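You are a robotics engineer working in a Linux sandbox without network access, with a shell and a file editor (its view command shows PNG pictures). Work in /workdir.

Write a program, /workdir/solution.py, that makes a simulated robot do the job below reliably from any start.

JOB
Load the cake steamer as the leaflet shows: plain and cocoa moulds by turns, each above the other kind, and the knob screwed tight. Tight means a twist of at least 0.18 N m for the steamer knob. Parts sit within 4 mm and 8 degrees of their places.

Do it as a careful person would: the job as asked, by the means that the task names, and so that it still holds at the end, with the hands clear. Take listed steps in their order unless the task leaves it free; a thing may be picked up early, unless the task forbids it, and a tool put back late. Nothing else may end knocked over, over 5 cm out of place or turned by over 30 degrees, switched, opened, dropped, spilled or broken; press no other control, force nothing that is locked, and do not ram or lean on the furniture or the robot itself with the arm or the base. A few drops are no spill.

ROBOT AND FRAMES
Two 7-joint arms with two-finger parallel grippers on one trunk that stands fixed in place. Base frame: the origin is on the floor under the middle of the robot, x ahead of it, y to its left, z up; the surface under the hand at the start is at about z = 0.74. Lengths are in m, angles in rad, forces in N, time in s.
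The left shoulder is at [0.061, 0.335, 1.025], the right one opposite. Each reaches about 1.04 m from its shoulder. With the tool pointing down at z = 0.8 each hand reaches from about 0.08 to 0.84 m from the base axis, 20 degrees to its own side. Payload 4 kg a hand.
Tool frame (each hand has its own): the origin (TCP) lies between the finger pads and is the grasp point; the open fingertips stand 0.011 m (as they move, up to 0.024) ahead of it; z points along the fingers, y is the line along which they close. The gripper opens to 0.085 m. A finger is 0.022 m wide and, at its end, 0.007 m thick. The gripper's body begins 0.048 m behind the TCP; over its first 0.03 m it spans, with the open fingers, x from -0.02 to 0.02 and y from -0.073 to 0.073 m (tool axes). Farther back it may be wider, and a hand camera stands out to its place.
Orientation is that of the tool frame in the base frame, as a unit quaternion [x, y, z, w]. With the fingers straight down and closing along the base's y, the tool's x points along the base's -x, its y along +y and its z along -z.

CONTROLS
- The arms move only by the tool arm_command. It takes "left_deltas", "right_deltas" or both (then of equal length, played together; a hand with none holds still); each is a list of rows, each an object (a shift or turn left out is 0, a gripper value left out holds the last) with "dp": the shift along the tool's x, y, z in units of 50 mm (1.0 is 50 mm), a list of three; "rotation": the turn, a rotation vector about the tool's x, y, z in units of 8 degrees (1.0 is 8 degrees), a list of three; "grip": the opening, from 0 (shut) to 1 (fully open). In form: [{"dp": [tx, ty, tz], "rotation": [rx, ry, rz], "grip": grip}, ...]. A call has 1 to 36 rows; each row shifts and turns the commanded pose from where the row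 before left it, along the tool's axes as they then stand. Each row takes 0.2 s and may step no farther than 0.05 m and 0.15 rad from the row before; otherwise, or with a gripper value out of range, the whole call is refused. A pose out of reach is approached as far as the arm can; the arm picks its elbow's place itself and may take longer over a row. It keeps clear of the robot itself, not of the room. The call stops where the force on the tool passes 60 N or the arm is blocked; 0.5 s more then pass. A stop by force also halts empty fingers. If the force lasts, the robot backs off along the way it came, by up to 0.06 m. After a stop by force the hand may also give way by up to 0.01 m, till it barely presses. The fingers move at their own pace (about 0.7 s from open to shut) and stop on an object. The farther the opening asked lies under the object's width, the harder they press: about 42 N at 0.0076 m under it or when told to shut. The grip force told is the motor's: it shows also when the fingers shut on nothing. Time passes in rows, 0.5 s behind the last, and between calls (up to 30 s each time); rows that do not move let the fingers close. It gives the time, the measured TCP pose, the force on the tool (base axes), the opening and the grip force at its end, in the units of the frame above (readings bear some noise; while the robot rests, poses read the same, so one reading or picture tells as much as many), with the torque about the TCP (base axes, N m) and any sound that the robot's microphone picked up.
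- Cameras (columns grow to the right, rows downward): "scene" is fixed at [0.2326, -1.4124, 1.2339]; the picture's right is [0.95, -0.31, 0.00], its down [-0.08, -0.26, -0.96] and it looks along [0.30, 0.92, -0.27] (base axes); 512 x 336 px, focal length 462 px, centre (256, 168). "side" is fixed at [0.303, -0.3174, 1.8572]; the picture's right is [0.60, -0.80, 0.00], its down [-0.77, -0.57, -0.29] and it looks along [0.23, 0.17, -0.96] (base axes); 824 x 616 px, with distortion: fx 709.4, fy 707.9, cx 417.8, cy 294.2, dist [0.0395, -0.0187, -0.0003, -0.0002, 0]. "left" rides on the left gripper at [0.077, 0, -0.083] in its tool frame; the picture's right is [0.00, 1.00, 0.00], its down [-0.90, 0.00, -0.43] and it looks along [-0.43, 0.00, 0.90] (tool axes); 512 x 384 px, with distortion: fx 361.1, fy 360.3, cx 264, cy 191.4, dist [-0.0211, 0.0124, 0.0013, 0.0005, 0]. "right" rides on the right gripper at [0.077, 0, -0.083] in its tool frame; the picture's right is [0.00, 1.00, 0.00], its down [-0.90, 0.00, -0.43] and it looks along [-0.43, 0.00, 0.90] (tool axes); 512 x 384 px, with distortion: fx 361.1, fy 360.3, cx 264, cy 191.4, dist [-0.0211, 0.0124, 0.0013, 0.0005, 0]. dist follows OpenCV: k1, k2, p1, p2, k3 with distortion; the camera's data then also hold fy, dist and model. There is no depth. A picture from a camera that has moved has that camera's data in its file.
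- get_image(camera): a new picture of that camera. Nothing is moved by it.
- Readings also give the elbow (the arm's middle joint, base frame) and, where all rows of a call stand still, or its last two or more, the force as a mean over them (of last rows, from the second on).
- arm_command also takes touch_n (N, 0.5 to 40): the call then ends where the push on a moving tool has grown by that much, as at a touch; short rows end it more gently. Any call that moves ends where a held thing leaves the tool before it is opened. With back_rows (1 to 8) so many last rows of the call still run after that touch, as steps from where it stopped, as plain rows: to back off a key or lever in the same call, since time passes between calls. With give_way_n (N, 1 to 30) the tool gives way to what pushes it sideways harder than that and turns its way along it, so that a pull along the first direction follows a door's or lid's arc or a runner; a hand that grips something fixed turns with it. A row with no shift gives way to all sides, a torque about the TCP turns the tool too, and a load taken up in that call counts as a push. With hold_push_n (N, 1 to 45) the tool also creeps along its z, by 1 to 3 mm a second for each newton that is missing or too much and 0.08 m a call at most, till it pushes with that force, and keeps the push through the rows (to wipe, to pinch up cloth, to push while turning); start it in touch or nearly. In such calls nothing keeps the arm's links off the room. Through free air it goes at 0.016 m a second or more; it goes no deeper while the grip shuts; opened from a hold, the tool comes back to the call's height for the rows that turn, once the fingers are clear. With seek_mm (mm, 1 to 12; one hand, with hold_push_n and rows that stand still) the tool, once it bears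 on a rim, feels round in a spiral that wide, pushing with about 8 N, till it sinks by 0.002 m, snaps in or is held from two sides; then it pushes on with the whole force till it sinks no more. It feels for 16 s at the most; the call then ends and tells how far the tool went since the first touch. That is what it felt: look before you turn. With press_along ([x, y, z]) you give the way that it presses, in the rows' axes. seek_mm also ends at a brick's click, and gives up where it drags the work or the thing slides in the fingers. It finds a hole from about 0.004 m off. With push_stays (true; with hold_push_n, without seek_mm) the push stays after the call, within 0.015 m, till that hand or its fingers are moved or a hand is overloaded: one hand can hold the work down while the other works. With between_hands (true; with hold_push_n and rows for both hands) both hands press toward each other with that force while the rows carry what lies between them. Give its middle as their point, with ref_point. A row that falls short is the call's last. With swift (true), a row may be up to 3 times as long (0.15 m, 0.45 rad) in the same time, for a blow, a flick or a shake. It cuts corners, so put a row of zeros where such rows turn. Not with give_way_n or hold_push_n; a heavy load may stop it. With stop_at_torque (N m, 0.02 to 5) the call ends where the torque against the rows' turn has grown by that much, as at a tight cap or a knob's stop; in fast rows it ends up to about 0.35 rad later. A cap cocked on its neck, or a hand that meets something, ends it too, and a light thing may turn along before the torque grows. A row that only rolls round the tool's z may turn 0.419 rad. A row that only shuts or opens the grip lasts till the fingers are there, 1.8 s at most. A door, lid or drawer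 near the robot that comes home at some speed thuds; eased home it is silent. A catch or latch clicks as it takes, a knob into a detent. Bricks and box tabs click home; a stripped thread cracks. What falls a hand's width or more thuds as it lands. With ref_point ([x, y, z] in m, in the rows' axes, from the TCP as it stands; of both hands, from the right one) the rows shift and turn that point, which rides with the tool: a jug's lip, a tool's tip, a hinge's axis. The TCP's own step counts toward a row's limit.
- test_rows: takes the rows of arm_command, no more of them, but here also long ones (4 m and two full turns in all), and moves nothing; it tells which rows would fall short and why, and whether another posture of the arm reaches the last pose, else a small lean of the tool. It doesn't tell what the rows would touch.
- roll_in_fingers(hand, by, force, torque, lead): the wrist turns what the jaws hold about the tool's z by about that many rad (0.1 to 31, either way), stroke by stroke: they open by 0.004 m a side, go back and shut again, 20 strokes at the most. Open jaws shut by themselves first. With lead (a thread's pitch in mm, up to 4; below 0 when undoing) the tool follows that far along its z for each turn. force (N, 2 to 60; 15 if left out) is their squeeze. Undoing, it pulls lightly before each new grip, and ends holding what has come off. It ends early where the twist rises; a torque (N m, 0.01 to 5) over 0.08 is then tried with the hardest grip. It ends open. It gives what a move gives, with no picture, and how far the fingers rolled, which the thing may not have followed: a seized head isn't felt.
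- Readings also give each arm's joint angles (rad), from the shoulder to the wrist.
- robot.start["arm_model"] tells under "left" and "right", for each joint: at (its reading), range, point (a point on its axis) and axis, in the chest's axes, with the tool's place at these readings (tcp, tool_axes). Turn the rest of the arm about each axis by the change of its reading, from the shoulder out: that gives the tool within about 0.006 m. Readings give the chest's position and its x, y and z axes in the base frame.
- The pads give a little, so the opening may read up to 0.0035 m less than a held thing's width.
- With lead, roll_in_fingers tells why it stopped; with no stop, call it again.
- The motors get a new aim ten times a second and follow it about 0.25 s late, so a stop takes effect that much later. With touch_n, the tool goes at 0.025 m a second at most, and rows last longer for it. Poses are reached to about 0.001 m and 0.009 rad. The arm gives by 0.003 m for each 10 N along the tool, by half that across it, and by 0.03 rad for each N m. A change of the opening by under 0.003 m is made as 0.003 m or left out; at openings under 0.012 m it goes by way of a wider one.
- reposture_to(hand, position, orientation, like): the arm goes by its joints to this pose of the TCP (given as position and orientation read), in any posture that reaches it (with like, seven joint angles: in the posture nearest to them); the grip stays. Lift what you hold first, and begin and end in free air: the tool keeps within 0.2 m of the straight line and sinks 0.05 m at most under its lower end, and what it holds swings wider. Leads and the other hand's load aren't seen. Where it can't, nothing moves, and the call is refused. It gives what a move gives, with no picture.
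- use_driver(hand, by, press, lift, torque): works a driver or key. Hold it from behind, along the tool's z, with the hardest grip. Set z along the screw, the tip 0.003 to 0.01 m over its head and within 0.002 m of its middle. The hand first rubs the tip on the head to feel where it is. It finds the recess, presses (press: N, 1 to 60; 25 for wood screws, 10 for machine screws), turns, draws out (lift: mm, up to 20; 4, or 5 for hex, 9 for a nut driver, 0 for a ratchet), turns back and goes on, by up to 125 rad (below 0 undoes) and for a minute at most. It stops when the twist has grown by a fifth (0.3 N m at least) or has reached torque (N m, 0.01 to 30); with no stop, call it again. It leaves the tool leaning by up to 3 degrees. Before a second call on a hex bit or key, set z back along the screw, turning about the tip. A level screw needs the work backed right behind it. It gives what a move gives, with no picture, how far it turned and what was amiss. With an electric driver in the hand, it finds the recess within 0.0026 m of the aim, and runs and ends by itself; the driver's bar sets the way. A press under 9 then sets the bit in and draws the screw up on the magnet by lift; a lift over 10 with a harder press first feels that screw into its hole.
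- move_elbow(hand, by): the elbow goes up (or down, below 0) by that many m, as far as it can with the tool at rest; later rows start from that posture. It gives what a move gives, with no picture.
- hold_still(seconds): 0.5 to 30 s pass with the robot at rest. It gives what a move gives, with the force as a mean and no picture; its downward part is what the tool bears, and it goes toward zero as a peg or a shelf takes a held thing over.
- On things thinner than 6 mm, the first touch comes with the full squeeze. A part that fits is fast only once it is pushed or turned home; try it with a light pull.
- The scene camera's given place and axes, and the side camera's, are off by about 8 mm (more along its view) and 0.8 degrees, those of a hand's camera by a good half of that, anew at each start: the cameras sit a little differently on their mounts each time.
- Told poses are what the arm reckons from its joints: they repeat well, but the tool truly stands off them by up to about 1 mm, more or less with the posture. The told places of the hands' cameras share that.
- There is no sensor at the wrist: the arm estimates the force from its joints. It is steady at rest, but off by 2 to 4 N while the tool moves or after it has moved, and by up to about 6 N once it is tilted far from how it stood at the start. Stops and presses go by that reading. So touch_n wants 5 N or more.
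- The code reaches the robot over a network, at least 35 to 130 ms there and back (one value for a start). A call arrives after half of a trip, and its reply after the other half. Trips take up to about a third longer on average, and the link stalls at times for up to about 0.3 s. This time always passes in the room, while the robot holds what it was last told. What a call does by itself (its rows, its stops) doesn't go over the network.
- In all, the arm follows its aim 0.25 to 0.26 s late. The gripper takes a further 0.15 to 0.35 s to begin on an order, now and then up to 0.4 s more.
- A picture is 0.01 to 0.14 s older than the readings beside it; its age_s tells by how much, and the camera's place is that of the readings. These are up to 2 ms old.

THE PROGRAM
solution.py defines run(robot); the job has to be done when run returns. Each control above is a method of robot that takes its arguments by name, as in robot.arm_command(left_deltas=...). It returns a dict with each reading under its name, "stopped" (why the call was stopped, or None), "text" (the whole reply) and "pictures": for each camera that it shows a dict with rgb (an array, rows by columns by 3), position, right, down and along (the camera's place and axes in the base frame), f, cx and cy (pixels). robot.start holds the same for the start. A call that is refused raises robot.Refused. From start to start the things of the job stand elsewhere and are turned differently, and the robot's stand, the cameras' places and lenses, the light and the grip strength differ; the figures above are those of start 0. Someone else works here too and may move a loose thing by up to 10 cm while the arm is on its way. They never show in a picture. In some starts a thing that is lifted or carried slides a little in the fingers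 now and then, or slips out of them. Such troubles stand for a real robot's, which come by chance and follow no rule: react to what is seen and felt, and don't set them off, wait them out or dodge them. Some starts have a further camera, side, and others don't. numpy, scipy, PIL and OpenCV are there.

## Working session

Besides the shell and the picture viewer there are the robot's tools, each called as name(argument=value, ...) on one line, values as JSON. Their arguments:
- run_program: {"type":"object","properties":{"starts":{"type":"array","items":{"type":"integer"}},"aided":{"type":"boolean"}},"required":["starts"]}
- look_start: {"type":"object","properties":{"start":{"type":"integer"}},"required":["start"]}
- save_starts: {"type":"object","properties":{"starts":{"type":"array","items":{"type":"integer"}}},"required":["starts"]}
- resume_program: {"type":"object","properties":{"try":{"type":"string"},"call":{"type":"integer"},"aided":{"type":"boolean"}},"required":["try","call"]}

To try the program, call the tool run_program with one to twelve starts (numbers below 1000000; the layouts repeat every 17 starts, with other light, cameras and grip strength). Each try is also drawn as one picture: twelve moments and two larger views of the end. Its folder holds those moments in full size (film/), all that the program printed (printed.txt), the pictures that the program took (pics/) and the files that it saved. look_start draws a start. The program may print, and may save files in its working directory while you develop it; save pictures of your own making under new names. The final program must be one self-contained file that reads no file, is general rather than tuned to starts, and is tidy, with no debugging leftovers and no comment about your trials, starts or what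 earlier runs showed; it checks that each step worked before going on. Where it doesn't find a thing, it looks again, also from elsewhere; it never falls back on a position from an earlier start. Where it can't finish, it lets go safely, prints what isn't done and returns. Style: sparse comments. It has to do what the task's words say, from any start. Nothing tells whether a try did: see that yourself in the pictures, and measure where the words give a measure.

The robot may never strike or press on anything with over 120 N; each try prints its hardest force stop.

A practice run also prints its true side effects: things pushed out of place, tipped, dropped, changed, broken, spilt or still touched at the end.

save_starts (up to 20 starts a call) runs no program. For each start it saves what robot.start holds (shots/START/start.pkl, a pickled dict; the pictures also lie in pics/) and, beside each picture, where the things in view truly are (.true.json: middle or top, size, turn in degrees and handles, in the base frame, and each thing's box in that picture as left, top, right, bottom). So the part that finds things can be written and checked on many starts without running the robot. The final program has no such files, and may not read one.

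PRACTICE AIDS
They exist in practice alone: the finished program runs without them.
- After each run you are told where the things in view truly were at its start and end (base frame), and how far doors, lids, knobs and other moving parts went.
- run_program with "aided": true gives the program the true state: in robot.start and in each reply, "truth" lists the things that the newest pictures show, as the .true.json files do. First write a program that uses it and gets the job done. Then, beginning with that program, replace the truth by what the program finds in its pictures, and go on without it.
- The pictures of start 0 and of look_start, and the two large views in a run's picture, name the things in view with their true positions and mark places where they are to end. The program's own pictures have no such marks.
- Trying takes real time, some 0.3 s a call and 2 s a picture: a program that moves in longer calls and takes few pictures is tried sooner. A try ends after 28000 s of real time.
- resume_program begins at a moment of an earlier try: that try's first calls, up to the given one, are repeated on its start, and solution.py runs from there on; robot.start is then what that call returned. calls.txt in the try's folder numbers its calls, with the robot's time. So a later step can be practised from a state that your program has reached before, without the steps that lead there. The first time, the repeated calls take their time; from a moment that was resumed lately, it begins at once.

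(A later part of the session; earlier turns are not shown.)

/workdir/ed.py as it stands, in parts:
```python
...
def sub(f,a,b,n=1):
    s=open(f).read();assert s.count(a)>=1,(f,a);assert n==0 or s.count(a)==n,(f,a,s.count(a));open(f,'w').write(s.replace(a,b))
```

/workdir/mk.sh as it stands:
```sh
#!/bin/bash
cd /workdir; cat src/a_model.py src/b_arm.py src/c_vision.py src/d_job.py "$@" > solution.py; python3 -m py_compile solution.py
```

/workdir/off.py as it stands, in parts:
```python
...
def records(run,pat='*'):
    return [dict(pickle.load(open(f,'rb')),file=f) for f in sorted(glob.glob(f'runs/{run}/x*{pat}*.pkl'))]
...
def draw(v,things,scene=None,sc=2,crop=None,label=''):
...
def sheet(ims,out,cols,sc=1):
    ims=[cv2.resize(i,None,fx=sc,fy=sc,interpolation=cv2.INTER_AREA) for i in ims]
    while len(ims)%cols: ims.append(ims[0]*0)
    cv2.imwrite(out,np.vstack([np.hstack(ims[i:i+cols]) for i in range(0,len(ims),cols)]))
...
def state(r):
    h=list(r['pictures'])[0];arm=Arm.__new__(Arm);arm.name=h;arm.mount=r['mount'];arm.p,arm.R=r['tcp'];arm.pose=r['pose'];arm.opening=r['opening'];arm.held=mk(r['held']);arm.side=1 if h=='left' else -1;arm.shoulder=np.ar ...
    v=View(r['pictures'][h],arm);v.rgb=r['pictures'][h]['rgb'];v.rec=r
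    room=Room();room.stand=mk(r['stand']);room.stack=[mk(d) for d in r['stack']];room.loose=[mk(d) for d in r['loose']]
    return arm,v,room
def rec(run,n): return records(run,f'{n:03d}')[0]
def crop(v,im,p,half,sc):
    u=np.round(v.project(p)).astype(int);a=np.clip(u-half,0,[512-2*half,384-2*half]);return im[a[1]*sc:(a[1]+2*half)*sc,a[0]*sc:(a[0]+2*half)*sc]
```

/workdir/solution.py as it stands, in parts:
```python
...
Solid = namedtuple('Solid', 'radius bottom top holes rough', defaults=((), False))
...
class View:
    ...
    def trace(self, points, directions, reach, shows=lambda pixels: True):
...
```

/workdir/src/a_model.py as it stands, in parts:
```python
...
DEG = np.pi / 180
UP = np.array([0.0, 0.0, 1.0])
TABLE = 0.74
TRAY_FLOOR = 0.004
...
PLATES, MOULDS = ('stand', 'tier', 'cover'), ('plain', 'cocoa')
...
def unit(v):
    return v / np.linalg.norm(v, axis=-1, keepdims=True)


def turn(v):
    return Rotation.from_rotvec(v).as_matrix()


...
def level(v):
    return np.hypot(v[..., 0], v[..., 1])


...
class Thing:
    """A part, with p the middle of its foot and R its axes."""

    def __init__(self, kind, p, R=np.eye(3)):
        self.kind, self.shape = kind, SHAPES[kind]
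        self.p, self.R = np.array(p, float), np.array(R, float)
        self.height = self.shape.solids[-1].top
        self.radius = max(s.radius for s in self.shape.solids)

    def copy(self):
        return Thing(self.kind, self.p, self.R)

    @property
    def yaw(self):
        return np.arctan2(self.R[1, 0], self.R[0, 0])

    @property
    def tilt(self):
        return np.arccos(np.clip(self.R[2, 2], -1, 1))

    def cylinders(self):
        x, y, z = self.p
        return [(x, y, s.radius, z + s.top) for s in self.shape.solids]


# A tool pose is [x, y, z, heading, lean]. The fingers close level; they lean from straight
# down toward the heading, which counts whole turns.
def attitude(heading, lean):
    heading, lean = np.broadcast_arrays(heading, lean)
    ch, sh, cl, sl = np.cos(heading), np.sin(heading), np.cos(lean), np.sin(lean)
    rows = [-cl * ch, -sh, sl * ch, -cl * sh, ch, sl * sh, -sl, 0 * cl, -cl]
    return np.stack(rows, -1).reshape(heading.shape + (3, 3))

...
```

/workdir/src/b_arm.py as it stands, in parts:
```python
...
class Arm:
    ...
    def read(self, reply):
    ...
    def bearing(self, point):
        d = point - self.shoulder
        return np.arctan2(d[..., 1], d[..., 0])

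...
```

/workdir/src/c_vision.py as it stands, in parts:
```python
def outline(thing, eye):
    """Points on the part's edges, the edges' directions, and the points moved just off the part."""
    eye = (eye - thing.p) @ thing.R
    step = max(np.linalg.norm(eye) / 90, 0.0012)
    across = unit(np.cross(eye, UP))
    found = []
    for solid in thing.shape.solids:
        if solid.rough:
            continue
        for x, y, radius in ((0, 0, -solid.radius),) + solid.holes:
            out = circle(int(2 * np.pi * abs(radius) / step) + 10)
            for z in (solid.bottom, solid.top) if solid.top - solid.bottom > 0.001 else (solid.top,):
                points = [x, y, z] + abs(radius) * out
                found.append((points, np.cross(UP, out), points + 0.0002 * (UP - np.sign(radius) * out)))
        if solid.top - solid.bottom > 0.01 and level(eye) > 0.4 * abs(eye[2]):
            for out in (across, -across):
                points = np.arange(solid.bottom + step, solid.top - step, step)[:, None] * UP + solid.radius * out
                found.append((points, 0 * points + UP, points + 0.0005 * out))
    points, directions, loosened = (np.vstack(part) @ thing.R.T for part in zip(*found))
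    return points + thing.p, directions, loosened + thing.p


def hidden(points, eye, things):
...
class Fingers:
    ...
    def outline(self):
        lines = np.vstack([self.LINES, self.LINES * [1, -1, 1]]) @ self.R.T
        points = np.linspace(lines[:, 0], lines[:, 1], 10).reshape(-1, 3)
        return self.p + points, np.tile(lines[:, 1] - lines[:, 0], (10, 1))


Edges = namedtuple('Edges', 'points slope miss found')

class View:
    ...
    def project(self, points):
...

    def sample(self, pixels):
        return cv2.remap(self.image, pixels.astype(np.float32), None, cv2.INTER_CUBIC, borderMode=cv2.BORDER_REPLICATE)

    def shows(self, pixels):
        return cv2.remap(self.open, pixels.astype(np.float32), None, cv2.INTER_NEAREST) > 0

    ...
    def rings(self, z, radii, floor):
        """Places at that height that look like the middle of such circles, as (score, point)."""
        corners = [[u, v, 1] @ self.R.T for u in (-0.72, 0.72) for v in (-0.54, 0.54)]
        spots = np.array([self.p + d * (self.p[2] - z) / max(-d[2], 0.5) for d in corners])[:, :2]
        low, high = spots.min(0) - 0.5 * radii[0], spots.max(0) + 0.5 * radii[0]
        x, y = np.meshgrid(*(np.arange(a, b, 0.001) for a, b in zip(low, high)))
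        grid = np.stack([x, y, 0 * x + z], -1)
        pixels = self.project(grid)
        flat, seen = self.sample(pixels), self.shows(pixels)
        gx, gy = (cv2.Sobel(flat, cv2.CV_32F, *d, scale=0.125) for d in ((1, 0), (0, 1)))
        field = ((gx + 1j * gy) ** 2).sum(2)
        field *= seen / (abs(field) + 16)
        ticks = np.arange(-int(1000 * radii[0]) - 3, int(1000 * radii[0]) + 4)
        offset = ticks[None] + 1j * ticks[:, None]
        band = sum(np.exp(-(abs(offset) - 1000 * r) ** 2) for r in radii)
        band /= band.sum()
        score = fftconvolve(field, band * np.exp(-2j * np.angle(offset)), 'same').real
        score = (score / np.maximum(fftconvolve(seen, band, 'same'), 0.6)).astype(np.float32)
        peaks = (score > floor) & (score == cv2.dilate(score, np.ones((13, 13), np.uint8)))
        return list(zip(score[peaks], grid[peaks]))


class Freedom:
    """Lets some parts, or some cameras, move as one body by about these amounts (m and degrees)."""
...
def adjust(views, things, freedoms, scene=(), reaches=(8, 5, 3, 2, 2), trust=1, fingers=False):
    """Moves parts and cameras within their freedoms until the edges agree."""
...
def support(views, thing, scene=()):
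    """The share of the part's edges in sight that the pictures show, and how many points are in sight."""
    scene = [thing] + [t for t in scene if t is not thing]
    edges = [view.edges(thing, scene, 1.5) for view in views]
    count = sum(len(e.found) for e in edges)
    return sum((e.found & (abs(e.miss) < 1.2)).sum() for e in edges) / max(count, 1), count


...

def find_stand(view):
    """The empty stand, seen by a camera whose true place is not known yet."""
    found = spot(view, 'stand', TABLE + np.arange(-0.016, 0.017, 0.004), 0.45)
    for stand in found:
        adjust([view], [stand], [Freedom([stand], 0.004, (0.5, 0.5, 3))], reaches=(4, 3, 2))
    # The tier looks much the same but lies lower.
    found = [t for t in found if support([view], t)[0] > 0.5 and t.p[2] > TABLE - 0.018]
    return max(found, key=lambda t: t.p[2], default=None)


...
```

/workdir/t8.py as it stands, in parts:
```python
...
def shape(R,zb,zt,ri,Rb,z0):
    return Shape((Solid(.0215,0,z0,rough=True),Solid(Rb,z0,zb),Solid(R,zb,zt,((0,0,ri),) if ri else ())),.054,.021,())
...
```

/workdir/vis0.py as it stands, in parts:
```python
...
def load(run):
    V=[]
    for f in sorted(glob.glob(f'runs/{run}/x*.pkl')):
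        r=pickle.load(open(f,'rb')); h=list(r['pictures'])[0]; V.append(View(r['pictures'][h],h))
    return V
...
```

```bash
cd /workdir && grep -n "" runs/028_start117/dev.txt | cut -c1-220 | head -66; cat off.py
```

```text
1:[1 t3 x0]   reposture left [-0.382  0.138 -0.072  1.73   0.009  1.278  1.7  ]
2:[2 t6 x0]   reposture right [-0.333  0.134 -0.019  1.733  0.002  1.274  1.709]
3:[2 t6 x0] TAKE STOCK
4:[14 t28 x6] cal 5 ('stand err [-0.8  0.6 -0.5] tilt 0.0/0 yaw -0.3', array([-0.8, -1.6,  2. ]), array([-0.14, -0.01,  0.2 ]))
5:[25 t56 x11] cal 5 ('stand err [ 0.2 -0.3 -0.4] tilt 0.0/0 yaw -0.4', array([ 1.3,  7.3, -0.8]), array([-0.23,  0.35,  0.11]))
6:[59 t104 x27] recognise 14 cov0.96 tie0.93 pla0.92 coc0.92 pla0.90 spa0.89 spa0.88 coc0.88 sle0.88 coc0.87 coc0.86 pla0.86 pla0.85 kno0.81
7:[62 t127 x28]   stack 0.91/513 stand err [-1.1  0.4 -0.8] tilt 0.0/0 yaw -0.3 | []
8:[62 t127 x28] == 0 plain left cost 0.21 lean -16 h 90->90
9:[65 t131 x29]   refind 0.92 moved [0.7 0.3 0.3] plain err [-0.5  0.6  0.6] tilt 0.0/0
10:[68 t137 x29]   feel left 0.6 F [ 0.  -0.8  1.9]
11:[72 t143 x30]   load 0.90/0.90 plain err [-0.3 -0.6  1.3] tilt 0.2/0 moved [ 1.1  0.3 -0.8] w 0.0539 prior  err [0.  0.3 0.2] tilt 0.0/0
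12:[73 t143 x31]   stack 0.91/467 stand err [-0.9  0.2  0.6] tilt 0.0/0 yaw -0.2 | []
13:[75 t147 x31]   stopped: stopped in row 10 (left hand): the force on the tool changed by as much as was asked; the commanded pose now lies on the row's line, as far along as the tool got
14:[75 t147 x31]   feel left 0.7 F [-1.1 -1.5  2.7]
15:[76 t147 x32]   stack 0.89/329 stand err [-0.5  0.3  0.2] tilt 0.0/0 yaw -0.3 | []
16:[82 t155 x33]   stack 0.90/438 stand err [-1.3  0.4 -1. ] tilt 0.0/0 yaw -0.4 | plain err [-1.1  0.3 -0.9] tilt 0.0/0 s=0.96/70
17:[82 t155 x33] == 1 cocoa right cost 0.25 lean -16 h -180->-180
18:[86 t168 x34]   refind 0.91 moved [ 0.8 -0.7  0.3] cocoa err [-0.  -0.3 -0.2] tilt 0.0/0
19:[89 t172 x34]   feel left 0.5 F [ 1.5  0.7 -0.9]
20:[92 t177 x34]   stopped: stopped in row 10 (right hand): the held thing left the tool; the commanded pose is now the measured one
21:[92 t177 x34]   NOT HELD 0.0493 0.1
22:[92 t177 x34] TROUBLE the cocoa slipped out of the fingers
23:[92 t177 x34] TAKE STOCK
24:[96 t185 x35]   stack 0.87/426 stand err [-0.1 -0.3 -0.3] tilt 0.0/0 yaw -0.3 | plain err [-0.1 -0.5 -0.5] tilt 0.0/0 s=0.94/65
25:[98 t187 x36]   stack 0.95/343 stand err [-0.3 -0.2 -0.2] tilt 0.0/0 yaw -0.1 | cocoa err [67.3 81.3 25. ] tilt 0.0/90 s=0.26/70
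26:[100 t193 x37]   stack 0.82/318 stand err [-0.7  1.   0.2] tilt 0.0/0 yaw -0.0 | cocoa err [68.2 80.7 25.5] tilt 0.0/90 s=0.07/73
27:[102 t201 x38]   stack 0.85/308 stand err [-0.1 -1.3 -0.7] tilt 0.0/0 yaw -0.2 | cocoa err [68.9 79.2 24.7] tilt 0.0/90 s=0.15/65
28:[102 t201 x38] NOT SEATED
29:[136 t245 x54] recognise 12 cov0.95 tie0.93 pla0.92 coc0.91 spa0.90 sle0.89 spa0.89 coc0.88 pla0.88 coc0.87 pla0.85 kno0.80
30:[170 t302 x70] recognise 12 cov0.95 tie0.93 sle0.91 coc0.91 spa0.90 spa0.89 pla0.89 coc0.88 coc0.87 pla0.86 kno0.85 pla0.78
31:[200 t364 x84] recognise 12 cov0.96 tie0.92 sle0.92 coc0.92 pla0.90 spa0.90 pla0.89 kno0.89 spa0.88 coc0.88 coc0.85 pla0.85
32:[200 t364 x84] == 1 cocoa left cost 0.37 lean -16 h 220->180
33:[204 t402 x85]   refind 0.90 moved [-0.1 -1.  -1.7] cocoa err [-1.1 -0.8 -1.7] tilt 0.0/0
34:[207 t407 x85]   feel left 1.1 F [-0.8 -0.4  1.5]
35:[208 t408 x85]   NOT HELD 0.0487 0.0
36:[208 t408 x85] TROUBLE the cocoa is not in the fingers
37:[208 t408 x85] TAKE STOCK
38:[212 t418 x86]   stack 0.90/428 stand err [-0.1 -0.2 -0.4] tilt 0.0/0 yaw -0.3 | plain err [-0.  -0.5 -0.5] tilt 0.0/0 s=0.89/65
39:[214 t420 x87]   stack 0.96/342 stand err [-0.3 -0.1  0.2] tilt 0.0/0 yaw -0.2 | cocoa err [67.3 81.4 25.4] tilt 0.0/90 s=0.29/70
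40:[216 t426 x88]   stack 0.84/319 stand err [-0.3  0.7  0.3] tilt 0.0/0 yaw 0.0 | cocoa err [68.5 80.4 25.6] tilt 0.0/90 s=0.04/72
41:[218 t434 x89]   stack 0.85/308 stand err [-0.2 -1.  -0.5] tilt 0.0/0 yaw -0.2 | cocoa err [68.9 79.6 25. ] tilt 0.0/90 s=0.17/65
42:[218 t434 x89] NOT SEATED
43:[253 t480 x105] recognise 12 cov0.95 tie0.94 pla0.92 coc0.91 pla0.90 coc0.90 sle0.89 spa0.88 spa0.88 coc0.86 pla0.84 kno0.80
44:[287 t538 x121] recognise 12 cov0.95 tie0.93 coc0.91 sle0.91 pla0.90 coc0.90 spa0.89 spa0.88 pla0.86 coc0.85 kno0.85 pla0.80
45:[317 t600 x135] recognise 12 cov0.96 tie0.92 sle0.92 coc0.91 coc0.91 spa0.90 pla0.89 pla0.89 spa0.88 kno0.87 coc0.85 pla0.85
46:[317 t600 x135] == 1 cocoa right cost 0.42 lean 16 h -50->-50
47:[320 t636 x136]   refind 0.91 moved [0.1 0.3 1.2] cocoa err [ 0.4 -0.2  1.2] tilt 0.0/0
48:[323 t640 x136]   feel left 0.7 F [-1.6  0.9  0.9]
49:[327 t648 x137]   load 0.88/0.88 cocoa err [0.2 0.2 2.7] tilt 0.1/0 moved [ 0.1 -0.2 -0.7] w 0.0539 prior  err [ 0.6 -0.   2. ] tilt 0.2/0
50:[328 t648 x138]   stack 0.89/327 stand err [ 0.8 -0.8 -0. ] tilt 0.0/0 yaw -0.4 | plain err [ 1.1 -0.4  0.2] tilt 0.0/0 s=0.72/54
51:[330 t652 x138]   feel left 1.8 F [-0.7 -0.7  3.9]
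52:[331 t652 x139]   stack 0.92/406 stand err [-0.1  0.4  0.8] tilt 0.0/0 yaw -0.3 | plain err [-0.2 -0.1  1.4] tilt 0.0/0 s=0.91/47
53:[337 t659 x140]   stack 0.88/349 stand err [ 0.1 -0.3 -0.1] tilt 0.0/0 yaw -0.4 | cocoa err [-0.4 -0.7 -0.3] tilt 0.0/0 s=0.90/69
54:[337 t659 x140] == 2 plain right cost 0.23 lean -16 h -90->-90
55:[340 t664 x141]   refind 0.85 moved [-0.1 -0.6  0.7] plain err [-0.3 -1.6  1.2] tilt 0.0/0
56:[343 t669 x141]   feel left 1.0 F [-0.4  0.8 -1.4]
57:[347 t675 x142]   load 0.92/0.92 plain err [ 0.7 -1.1  1.9] tilt 0.3/0 moved [ 1.2 -0.4 -0. ] w 0.0536 prior  err [ 1.1 -2.3  1.5] tilt 0.2/0
58:[348 t675 x143]   stack 0.98/165 stand err [ 0.1 -0.7  1.2] tilt 0.0/0 yaw -0.4 | cocoa err [ 1.1 -0.6  0. ] tilt 0.0/0 s=0.99/72
59:[350 t679 x143]   feel left 0.7 F [-2.  -1.3 -1.6]
60:[351 t679 x144]   stack 0.86/143 stand err [ 0.3 -0.6  1.3] tilt 0.0/0 yaw -0.6 | cocoa err [ 1.2 -1.1  1. ] tilt 0.0/0 s=0.85/65
61:[357 t687 x145]   stack 0.84/264 stand err [-0.1 -0.2 -0.4] tilt 0.0/0 yaw -0.2 | plain err [-0.6 -0.6 -0.2] tilt 0.0/0 s=0.94/67
62:[357 t687 x145] == 3 cocoa right cost 0.43 lean 16 h -230->-230
63:[360 t694 x146]   refind 0.89 moved [-0.1 -0.3 -0.5] cocoa err [-0.  -1.1 -0.1] tilt 0.0/0
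64:[363 t698 x146]   feel left 0.8 F [-1.5  0.8 -0.3]
65:[367 t705 x147]   load 0.86/0.86 cocoa err [ 0.5 -0.7  0.5] tilt 0.2/0 moved [-0.3  0.1 -0.9] w 0.0539 prior  err [ 0.6 -0.6 -0.5] tilt 0.1/0
66:[368 t705 x148]   stack 0.80/271 stand err [ 1.1 -1.6  1.1] tilt 0.0/0 yaw -0.4 | plain err [ 0.4 -1.6  1.6] tilt 0.0/0 s=0.79/57
import pickle,glob,time,sys,json
from solution import *
NAMES={'plain batter mould':'plain','cocoa batter mould':'cocoa','spacer tube':'spacer','steamer tier':'tier','drip cover':'cover','grip sleeve':'sleeve','steamer knob':'knob','steamer stand':'stand'}
class FakeArm:
    def __init__(s,name): s.name=name;s.mount=np.zeros(6);s.held=None
def truth_of(r):
    out=[]
    for t in r.get('truth',[]):
        if t['name'] in NAMES:
            k=NAMES[t['name']];o=Thing(k,t['centre'],turn(UP*t['yaw']*DEG));o.p[2]=t['foot_top_z'][0];o.info=t;out.append(o)
    return out
def view_of(r,arm):
    pic=r['pictures'][arm.name]
    C=Rotation.from_matrix(np.array([pic[k] for k in('right','down','along')]).T).as_matrix()
    arm.R=C@np.array([[0,1,0],[-.9026,0,-.4305],[-.4305,0,.9026]]);arm.p=pic['position']-arm.R@{'left':[.07728,-.00098,-.0819],'right':[.077,-.0009,-.0835]}[arm.name];arm.opening=r['opening']
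    v=View(pic,arm);v.rec=r;v.rgb=pic['rgb'];return v
def records(run,pat='*'):
    return [dict(pickle.load(open(f,'rb')),file=f) for f in sorted(glob.glob(f'runs/{run}/x*{pat}*.pkl'))]
def all_truth(recs):
    seen={}
    for r in recs:
        for t in truth_of(r): seen[(t.kind,tuple(t.p))]=t
    return list(seen.values())
def draw(v,things,scene=None,sc=2,crop=None,label=''):
    im=cv2.resize(v.rgb[...,::-1],None,fx=sc,fy=sc,interpolation=cv2.INTER_CUBIC)
    cs,_=cv2.findContours(cv2.resize(v.open,None,fx=sc,fy=sc,interpolation=0),cv2.RETR_LIST,cv2.CHAIN_APPROX_SIMPLE);cv2.drawContours(im,cs,-1,(255,128,0),1)
    for t in things:
        e=v.edges(t,scene or things,1.5)
        for u,ok in zip(v.project(e.points),e.found&(abs(e.miss)<1.2)):
            cv2.circle(im,(int(round((u[0]+.5)*sc-.5)),int(round((u[1]+.5)*sc-.5))),1,(0,255,0) if ok else (0,0,255),-1)
    cv2.putText(im,label,(5,22),0,.7,(0,255,255),2)
    return im
def sheet(ims,out,cols,sc=1):
    ims=[cv2.resize(i,None,fx=sc,fy=sc,interpolation=cv2.INTER_AREA) for i in ims]
    while len(ims)%cols: ims.append(ims[0]*0)
    cv2.imwrite(out,np.vstack([np.hstack(ims[i:i+cols]) for i in range(0,len(ims),cols)]))
RUNS=[f'016_start{s}' for s in(1,2,3,5,8,10,12,14)]
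def mk(d): return d and Thing(*d)
def state(r):
    h=list(r['pictures'])[0];arm=Arm.__new__(Arm);arm.name=h;arm.mount=r['mount'];arm.p,arm.R=r['tcp'];arm.pose=r['pose'];arm.opening=r['opening'];arm.held=mk(r['held']);arm.side=1 if h=='left' else -1;arm.shoulder=np.array([.061,.335*arm.side,1.025])
    v=View(r['pictures'][h],arm);v.rgb=r['pictures'][h]['rgb'];v.rec=r
    room=Room();room.stand=mk(r['stand']);room.stack=[mk(d) for d in r['stack']];room.loose=[mk(d) for d in r['loose']]
    return arm,v,room
def rec(run,n): return records(run,f'{n:03d}')[0]
def crop(v,im,p,half,sc):
    u=np.round(v.project(p)).astype(int);a=np.clip(u-half,0,[512-2*half,384-2*half]);return im[a[1]*sc:(a[1]+2*half)*sc,a[0]*sc:(a[0]+2*half)*sc]
```

```bash
cd /workdir && cat > t40.py <<'E'
from off import *
run='028_start117'
R=records(run)
last={}
for r in R:
    n=int(r['file'].split('/x')[1][:3])
    if n>137: break
    s=[(tuple(t['centre']),t['tilt'],t['yaw']) for t in r['truth'] if t['name']=='cocoa batter mould']
    for q in s:
        if q not in last:
            last[q]=n;print(n,q)
r=rec(run,36)
for t in r['truth']:
    if t['name']=='cocoa batter mould': print(t)
ims=[]
for n in (34,35,36,85,86,175):
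    a,v,room=state(rec(run,n));ims.append(draw(v,[],label=str(n),sc=1))
sheet(ims,'o.png',3)
E
python3 t40.py; sed -n 86,96p runs/028_start117/calls.txt | cut -c1-200;  sed -n 203,211p runs/028_start117/calls.txt | cut -c1-200
```

```text
1 ((0.515, 0.125, 0.76), 0, -90.0)
1 ((0.6, 0.118, 0.76), 0, -90.0)
1 ((0.639, -0.24, 0.76), 0, -70.0)
1 ((0.424, -0.212, 0.756), 0, 149.0)
35 ((0.497, -0.102, 0.767), 90, 107.0)
86 ((0.607, 0.108, 0.76), 0, -89.0)
137 ((0.566, -0.022, 0.814), 0, -70.0)
{'name': 'cocoa batter mould', 'centre': [0.515, 0.125, 0.76], 'size': [0.054, 0.054, 0.033], 'yaw': -90.0, 'tilt': 0, 'foot_top_z': [0.744, 0.777]}
{'name': 'cocoa batter mould', 'centre': [0.497, -0.102, 0.767], 'size': [0.054, 0.054, 0.033], 'yaw': 107.0, 'tilt': 90, 'foot_top_z': [0.729, 0.805]}
{'name': 'cocoa batter mould', 'centre': [0.639, -0.24, 0.76], 'size': [0.054, 0.054, 0.033], 'yaw': -70.0, 'tilt': 0, 'foot_top_z': [0.744, 0.777]}
{'name': 'cocoa batter mould', 'centre': [0.424, -0.212, 0.756], 'size': [0.054, 0.054, 0.033], 'yaw': 149.0, 'tilt': 0, 'foot_top_z': [0.74, 0.773]}
86 167.6 s get_image
87 168.9 s arm_command
88 169.7 s arm_command
89 172.1 s arm_command
90 173.2 s arm_command
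91 174.6 s arm_command
92 177.2 s arm_command
93 179.4 s arm_command
94 181.0 s arm_command
95 185.2 s arm_command
96 185.3 s get_image
203 402.1 s arm_command
204 402.2 s get_image
205 403.7 s arm_command
206 404.4 s arm_command
207 406.8 s arm_command
208 408.0 s arm_command
209 410.9 s arm_command
210 415.1 s arm_command
211 418.5 s arm_command
```

View /workdir/o.png

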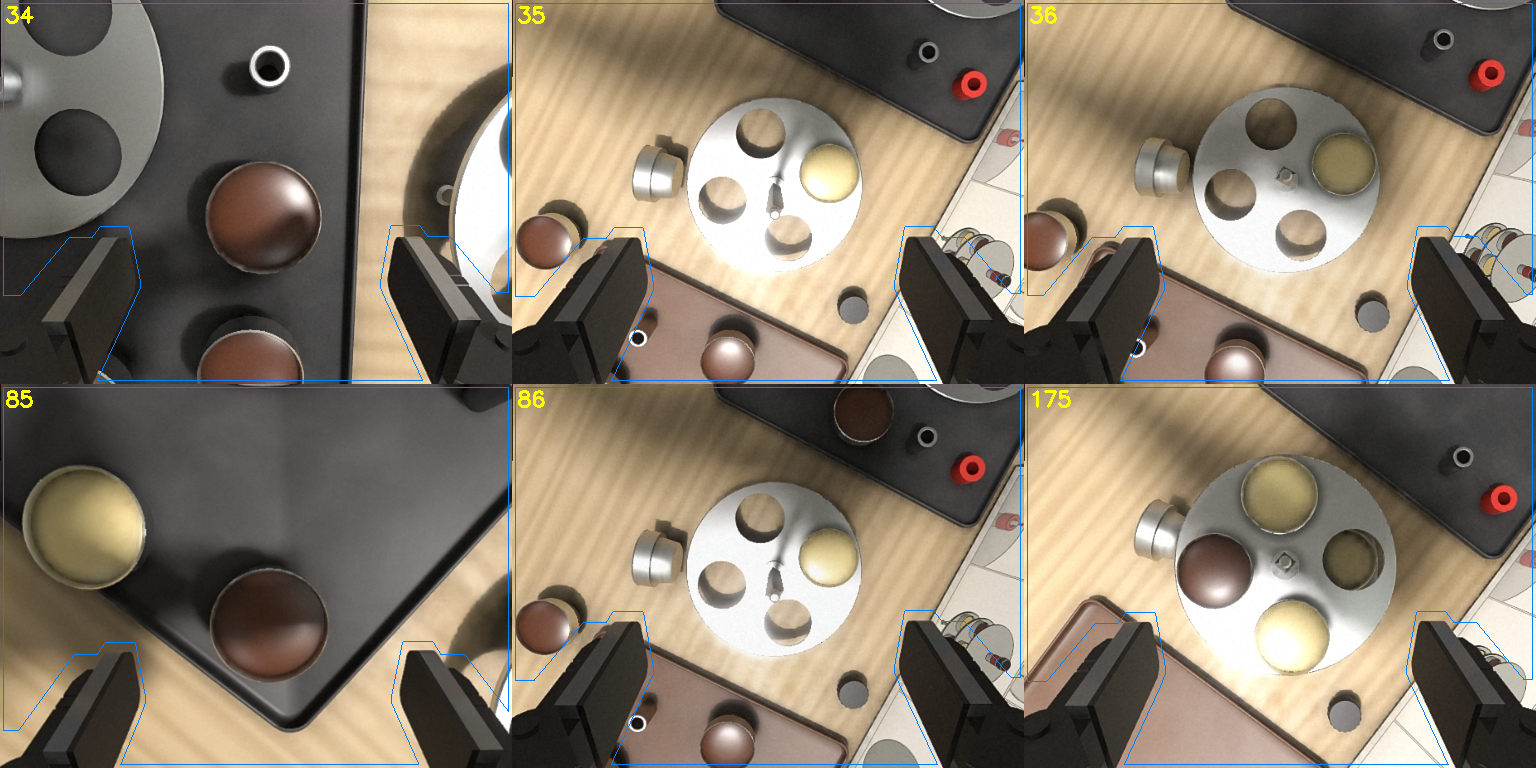

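```bash
cd /workdir && cat > t41.py <<'E'
import pickle,glob,re,numpy as np
for d in sorted(glob.glob('runs/0[2-9]*_start*')):
    try: L=pickle.load(open(d+'/log.pkl','rb'))
    except Exception as e: continue
    step=None
    txt=open(d+'/dev.txt').read().split('\n')
    for l in txt:
        if '] == ' in l: step=l.split('== ')[1]
        if 'slipped out' in l:
            c=int(re.match(r'\[(\d+)',l)[1]);h=step.split()[2]
            k,kw,r=L[c-1];p=L[c-2][2]
            print(d[5:],step[:16],'| rows',len(kw.get(h+'_deltas',[])),(r['stopped'] or '')[:18],'from',p[h+'_position'],'at',r[h+'_position'])
E
python3 t41.py; ls runs | wc -l; ls runs | cut -c1-3 | uniq -c | tail -12
```

```text
023_start3 7 cocoa right co | rows 4 stopped in row 4 ( from [0.6005, -0.2487, 0.7854] at [0.6008, -0.2487, 0.8394]
025_start16 5 tier left cost | rows 18 stopped in row 5 ( from [0.6685, 0.2589, 0.8294] at [0.6682, 0.2588, 0.9671]
025_start6 3 cocoa right co | rows 4 stopped in row 4 ( from [0.6428, -0.2597, 0.7893] at [0.6422, -0.2603, 0.8427]
026_start105 0 plain left cos | rows 4 stopped in row 4 ( from [0.5154, 0.3088, 0.7876] at [0.5153, 0.3086, 0.8424]
026_start105 1 cocoa right co | rows 4 stopped in row 4 ( from [0.5956, 0.0922, 0.7869] at [0.5954, 0.0917, 0.8409]
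026_start105 9 cocoa right co | rows 4 stopped in row 4 ( from [0.4085, -0.2302, 0.7825] at [0.4084, -0.2308, 0.8412]
026_start16 3 cocoa right co | rows 4 stopped in row 4 ( from [0.4971, -0.2313, 0.7873] at [0.4978, -0.2319, 0.8419]
026_start16 9 cocoa left cos | rows 9 stopped in row 7 ( from [0.5158, 0.1266, 0.8414] at [0.6004, 0.0404, 0.898]
028_start113 9 cocoa right co | rows 4  from [0.4872, 0.1493, 0.7872] at [0.4873, 0.1502, 0.8405]
028_start114 1 cocoa right co | rows 4 stopped in row 4 ( from [0.6162, 0.1471, 0.788] at [0.617, 0.147, 0.8424]
028_start117 1 cocoa right co | rows 10 stopped in row 10  from [0.5985, 0.1179, 0.8415] at [0.5619, -0.0222, 0.8409]
028_start122 2 plain right co | rows 4 stopped in row 4 ( from [0.5277, -0.3485, 0.7886] at [0.5278, -0.3483, 0.8393]
81
      1 017
      1 018
      2 019
      4 020
      4 021
      1 022
      8 023
      1 024
     12 025
     12 026
      1 027
     12 028
```

```bash
cd /workdir && cat ed.py && cat resume.py
cat > e1.py <<'E'
from ed import *
sub(A,'''    def cylinders(self):
        x, y, z = self.p
''','''    @property
    def fallen(self):
        return self.tilt > 10 * DEG

    @property
    def middle(self):
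        return self.p + self.R[:, 2] * self.height / 2

    @property
    def ground(self):
        axis = self.R[:, 2]
        return self.p[2] + min(min(s.bottom * axis[2], s.top * axis[2]) - s.radius * level(axis)
                               for s in self.shape.solids)

    def cylinders(self):
        if self.fallen:
            x, y, z = self.middle
            return [(x, y, np.hypot(self.radius, self.height / 2), 2 * z - self.ground)]
        x, y, z = self.p
''')
sub(A,'''# A tool pose is''','''def lying(kind, point, bearing, tilt=np.pi / 2):
    """The part on that point, tipped over toward the bearing."""
    thing = Thing(kind, point, turn(UP * bearing) @ turn([0, tilt, 0]))
    thing.p += point - np.r_[thing.middle[:2], thing.ground]
    return thing


# A tool pose is''')
sub(C,'''        if solid.rough:
            continue''','''        if solid.rough and not thing.fallen:
            continue''')
sub(C,'''def find_stand(view):''','''def spot_fallen(view, kind):
    """Parts of that kind, on their side or their head, that the view suggests; best first."""
    field = edge_field(view.image, view.open)
    field = np.pad(cv2.GaussianBlur(field.real, (0, 0), 1.2) + 1j * cv2.GaussianBlur(field.imag, (0, 0), 1.2), 128)
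    tile = np.stack(np.meshgrid(*[np.arange(-32, 32, 2)] * 2), -1).reshape(-1, 2)
    tips = [(bearing, np.pi / 2) for bearing in np.arange(0, 360, 12) * DEG] + [(0, np.pi)] * (kind in MOULDS)
    found = []
    for centre in np.stack(np.meshgrid(*(np.arange(64, n - 32, 64) for n in view.open.shape[::-1])), -1).reshape(-1, 2):
        point, fits = view.ground(centre, TABLE + TRAY_FLOOR / 2), []
        for tip in tips:
            thing = lying(kind, point, *tip)
            points, directions, loosened = outline(thing, view.p)
            keep = ~hidden(loosened, view.p, [thing])
            pixels = view.project(points[keep])
            along = unit(view.project(points[keep] + 1e-5 * directions[keep]) - pixels) @ [1, 1j]
            u, v = np.moveaxis(np.round(pixels).astype(int) + tile[:, None] + 128, -1, 0)
            scores = (field[v, u] @ -along.conj() ** 2).real / len(along)
            fits.append((scores.max(), centre + tile[np.argmax(scores)], tip))
        score, pixel, tip = max(fits, key=lambda fit: fit[0])
        found.append((score, lying(kind, view.ground(pixel, point[2]), *tip)))
    return sorted(found, key=lambda fit: -fit[0])


def find_stand(view):''')
sub(C,'''Edges = namedtuple''','''def edge_field(image, seen):
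    """Each pixel's edge as a complex number, up to 1 long, at twice the angle of its normal."""
    gx, gy = (cv2.Sobel(image, cv2.CV_32F, *d, scale=0.125) for d in ((1, 0), (0, 1)))
    field = ((gx + 1j * gy) ** 2).sum(2)
    return field * seen / (abs(field) + 16)


Edges = namedtuple''')
sub(C,'''        flat, seen = self.sample(pixels), self.shows(pixels)
        gx, gy = (cv2.Sobel(flat, cv2.CV_32F, *d, scale=0.125) for d in ((1, 0), (0, 1)))
        field = ((gx + 1j * gy) ** 2).sum(2)
        field *= seen / (abs(field) + 16)
''','''        seen = self.shows(pixels)
        field = edge_field(self.sample(pixels), seen)
''')
sub(C,'''    def sample(self, pixels):''','''    def ground(self, pixel, z):
        ray = self.R @ np.r_[(pixel - self.centre) / self.focal, 1]
        return self.p + ray * (self.p[2] - z) / max(-ray[2], 0.5)

    def sample(self, pixels):''')
E
python3 e1.py && ./mk.sh && cat > t42.py <<'E'
from off import *
run='028_start117'
S=[state(rec(run,n)) for n in range(39,55)]
views=[s[1] for s in S];room=S[0][2]
T=np.array([.497,-.102,.767])
ims=[]
for n,v in enumerate(views):
    t0=time.time();f=spot_fallen(v,'cocoa');u=v.project(T)
    print(n+39,f'{time.time()-t0:.1f}s',np.round(u),[(round(s,2),round(level(t.middle-T)*1e3),round(t.tilt/DEG),round(np.arctan2(t.R[1,2],t.R[0,2])/DEG)) for s,t in f[:4]])
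    for s,t in f[:6]:
        if level(t.middle-T)<.01: ims.append(crop(v,draw(v,[t],sc=4),T,50,4));break
sheet(ims,'o.png',3)
E
python3 t42.py
```

```text
A,B,C,D,L='src/a_model.py','src/b_arm.py','src/c_vision.py','src/d_job.py','dev_log.py'
def sub(f,a,b,n=1):
    s=open(f).read();assert s.count(a)>=1,(f,a);assert n==0 or s.count(a)==n,(f,a,s.count(a));open(f,'w').write(s.replace(a,b))
"""python3 resume.py RUN N : builds solution.py that resumes with the state of look N; prints the call to resume at"""
import sys,subprocess
from off import *
run,n=sys.argv[1],int(sys.argv[2]);r=rec(run,n)
if 'mounts' not in r:
    m={list(q['pictures'])[0]:q['mount'] for q in records(run)};r['mounts']=[m['left'],m['right']];r['turned']=0;r['vacant']=[];r['extent']=[]
st={k:r[k] for k in('stand','stack','loose','mounts','turned','vacant','extent')}
open('/tmp/res.py','w').write(f'''
ST=pickle.loads({pickle.dumps(st)!r})
def restore(job):
    room=job.room;room.stand=Thing(*ST['stand']);room.stack=[Thing(*d) for d in ST['stack']];room.loose=[Thing(*d) for d in ST['loose']]
    room.turned,room.vacant,room.extent=ST['turned'],ST['vacant'],ST['extent'];room.fence()
    for a,m in zip(job.arms,ST['mounts']): a.mount=m;a.calibrated=True
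    rp,ts=Arm.reposture,Job.take_stock;n=[0]
    def rp2(a):
        n[0]+=1
        if n[0]>2: rp(a)
    def ts2(j): Job.take_stock=ts
    Arm.reposture=rp2;Job.take_stock=ts2
hook(Job,'__init__',lambda r,job,robot:restore(job))
''')
subprocess.run(['./mk.sh','dev_log.py','/tmp/res.py']+sys.argv[3:]);print('resume at call',r['call'],r['tag'],len(r['stack']))
39 2.7s [546.  76.] [(np.float64(0.68), 153, 180, 0), (np.float64(0.66), 153, 180, 0), (np.float64(0.41), 269, 90, 0), (np.float64(0.4), 264, 90, 0)]
40 2.7s [557. -84.] [(np.float64(0.49), 376, 180, 0), (np.float64(0.41), 337, 90, 0), (np.float64(0.39), 397, 90, 180), (np.float64(0.39), 335, 90, 0)]
41 2.6s [ 656. -191.] [(np.float64(0.47), 388, 180, 0), (np.float64(0.41), 408, 90, 180), (np.float64(0.38), 402, 90, 180), (np.float64(0.37), 449, 180, 0)]
42 2.7s [ 815. -289.] [(np.float64(0.58), 452, 180, 0), (np.float64(0.47), 583, 90, 0), (np.float64(0.44), 538, 90, -96), (np.float64(0.43), 479, 90, 84)]
43 2.7s [ 565. -370.] [(np.float64(0.55), 422, 90, 0), (np.float64(0.47), 550, 90, 0), (np.float64(0.47), 418, 180, 0), (np.float64(0.46), 469, 90, 84)]
44 2.7s [ 359. -257.] [(np.float64(0.85), 318, 180, 0), (np.float64(0.6), 316, 180, 0), (np.float64(0.54), 411, 180, 0), (np.float64(0.52), 345, 180, 0)]
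45 2.6s [ 247. -105.] [(np.float64(0.74), 324, 180, 0), (np.float64(0.68), 326, 180, 0), (np.float64(0.65), 226, 180, 0), (np.float64(0.38), 284, 90, 0)]
46 2.6s [227.  60.] [(np.float64(0.65), 172, 180, 0), (np.float64(0.51), 107, 180, 0), (np.float64(0.5), 164, 180, 0), (np.float64(0.46), 148, 90, -120)]
47 2.5s [-10. 162.] [(np.float64(0.63), 160, 180, 0), (np.float64(0.62), 192, 180, 0), (np.float64(0.55), 160, 180, 0), (np.float64(0.42), 313, 90, 180)]
48 2.6s [-51.  57.] [(np.float64(0.56), 193, 180, 0), (np.float64(0.51), 388, 90, 180), (np.float64(0.44), 379, 90, -168), (np.float64(0.43), 192, 180, 0)]
49 2.6s [-141.  -25.] [(np.float64(0.58), 190, 180, 0), (np.float64(0.55), 239, 180, 0), (np.float64(0.49), 244, 180, 0), (np.float64(0.46), 188, 180, 0)]
50 2.6s [-273.  -85.] [(np.float64(0.41), 415, 90, 156), (np.float64(0.37), 571, 90, 180), (np.float64(0.35), 453, 90, 168), (np.float64(0.34), 484, 90, 0)]
51 2.7s [ -86. -196.] [(np.float64(0.74), 348, 180, 0), (np.float64(0.61), 353, 180, 0), (np.float64(0.57), 256, 90, 0), (np.float64(0.44), 395, 90, -96)]
52 2.7s [  94. -132.] [(np.float64(0.79), 241, 180, 0), (np.float64(0.62), 353, 180, 0), (np.float64(0.52), 132, 180, 0), (np.float64(0.42), 246, 90, 0)]
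53 2.8s [221.  -9.] [(np.float64(0.83), 248, 180, 0), (np.float64(0.57), 203, 180, 0), (np.float64(0.57), 133, 180, 0), (np.float64(0.55), 200, 180, 0)]
54 2.7s [262. 146.] [(np.float64(0.5), 138, 180, 0), (np.float64(0.44), 177, 180, 0), (np.float64(0.42), 163, 90, 0), (np.float64(0.35), 100, 90, -36)]Traceback (most recent call last):
  File "/workdir/t42.py", line 12, in <module>
    sheet(ims,'o.png',3)
    ~~~~~^^^^^^^^^^^^^^^
  File "/workdir/off.py", line 36, in sheet
    cv2.imwrite(out,np.vstack([np.hstack(ims[i:i+cols]) for i in range(0,len(ims),cols)]))
                    ~~~~~~~~~^^^^^^^^^^^^^^^^^^^^^^^^^^^^^^^^^^^^^^^^^^^^^^^^^^^^^^^^^^^^
    return _nx.concatenate(arrs, 0, dtype=dtype, casting=casting)
           ~~~~~~~~~~~~~~~^^^^^^^^^^^^^^^^^^^^^^^^^^^^^^^^^^^^^^^
ValueError: need at least one array to concatenate
```

```bash
cd /workdir && cat > t43.py <<'E'
from off import *
run='028_start117'
T=np.array([.497,-.102,.767])
ims=[]
for n in (35,36,46,54,55,63):
    a,v,room=state(rec(run,n))
    t=lying('cocoa',np.array([.497,-.102,.74]),197*DEG)
    if not v.shows(v.project(T)[None,None])[0,0]: print(n,'out');continue
    s0=support([v],t);adjust([v],[t],[Freedom([t],(.003,.003,.001),(0,0,4))],reaches=(5,3,2,2))
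    print(n,s0,support([v],t),np.round(t.middle,4),np.arctan2(t.R[1,2],t.R[0,2])/DEG)
    ims+=[crop(v,draw(v,[],sc=4),T,50,4),crop(v,draw(v,[t],sc=4),T,50,4)]
sheet(ims,'o.png',4)
E
python3 t43.py
```

```text
35 (np.float64(0.7252747252747253), 91) (np.float64(0.7362637362637363), 91) [ 0.4977 -0.102   0.7677] -162.9710825547711
36 (np.float64(0.65625), 96) (np.float64(0.7916666666666666), 96) [ 0.4978 -0.1022  0.7676] -163.05230671440657
46 (np.float64(0.59), 100) (np.float64(0.64), 100) [ 0.4974 -0.1009  0.7678] -163.1163193899609
54 (np.float64(0.6310679611650486), 103) (np.float64(0.6407766990291263), 103) [ 0.4978 -0.1022  0.7675] -163.40046850824916
55 (np.float64(0.5638297872340425), 94) (np.float64(0.65625), 96) [ 0.4956 -0.1014  0.7671] -161.86473813316093
63 (np.float64(0.5142857142857142), 70) (np.float64(0.6417910447761194), 67) [ 0.4962 -0.1031  0.7674] -163.77047142113855
```

View /workdir/o.png

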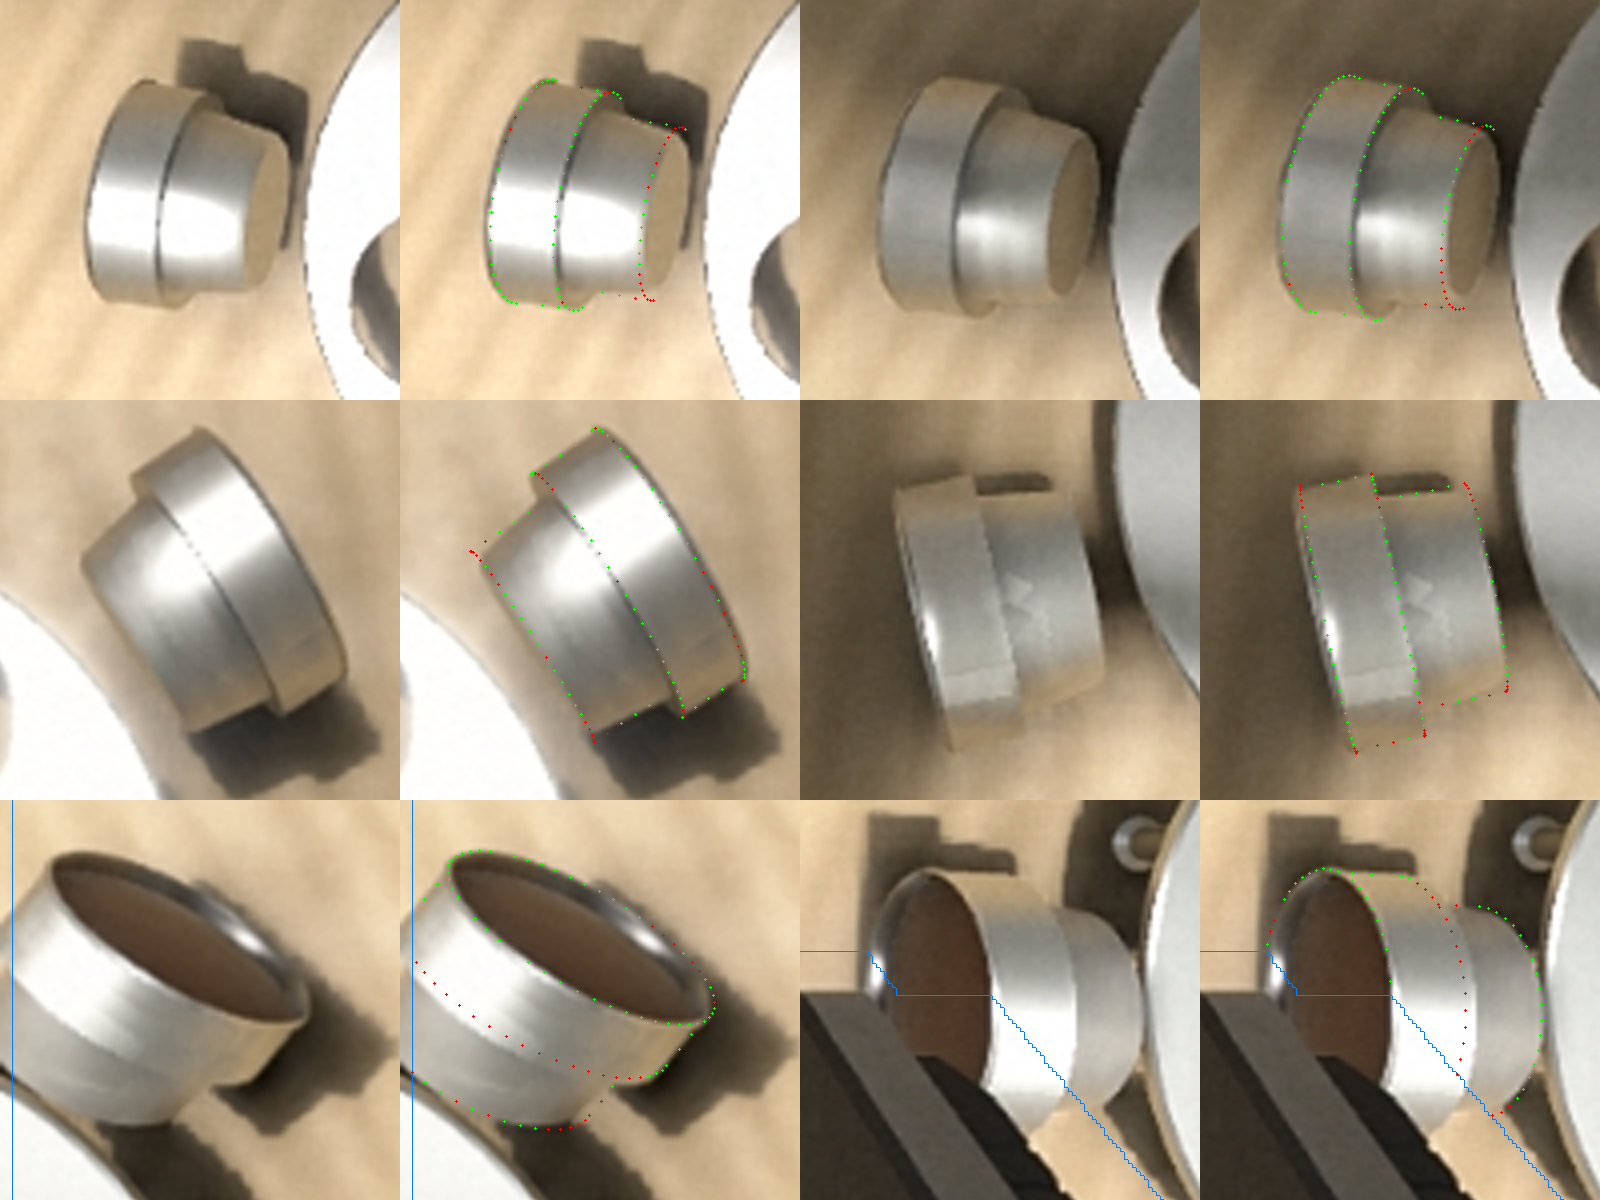

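```bash
cd /workdir && cat > t44.py <<'E'
from off import *
import solution as S
run='028_start117'
T=np.array([.497,-.102,.767])
V=[state(rec(run,n))[1] for n in (35,36,46,54,55,63,86,87,97,105,175,176)]
V=[v for v in V if v.shows(v.project(T)[None,None])[0,0]];print(len(V))
for r in (.017,.018,.0185,.019,.0195,.02):
  for z in (-.0005,0,.0005):
    out=[]
    for v in V:
        t=lying('cocoa',np.array([.497,-.102,.74]),197*DEG)
        t.shape=t.shape._replace(solids=t.shape.solids[1:])
        adjust([v],[t],[Freedom([t],(.003,.003,.001),(0,0,4))],reaches=(5,3,2,2))
        t.shape=t.shape._replace(solids=(Solid(r,z-.0001,z),))
        p,d,l=outline(t,v.p);k=p[:,2]>.767
        e=v.trace(p[k],d[k],1.5);out.append((e.found&(abs(e.miss)<.8)).mean())
    print(r,z,np.round(np.mean(out),2))
E
python3 t44.py
```

```text
12
0.017 -0.0005 0.34
0.017 0 0.44
0.017 0.0005 0.32
0.018 -0.0005 0.48
0.018 0 0.54
0.018 0.0005 0.38
0.0185 -0.0005 0.52
0.0185 0 0.55
0.0185 0.0005 0.36
0.019 -0.0005 0.47
0.019 0 0.54
0.019 0.0005 0.36
0.0195 -0.0005 0.42
0.0195 0 0.5
0.0195 0.0005 0.33
0.02 -0.0005 0.44
0.02 0 0.41
0.02 0.0005 0.29
```

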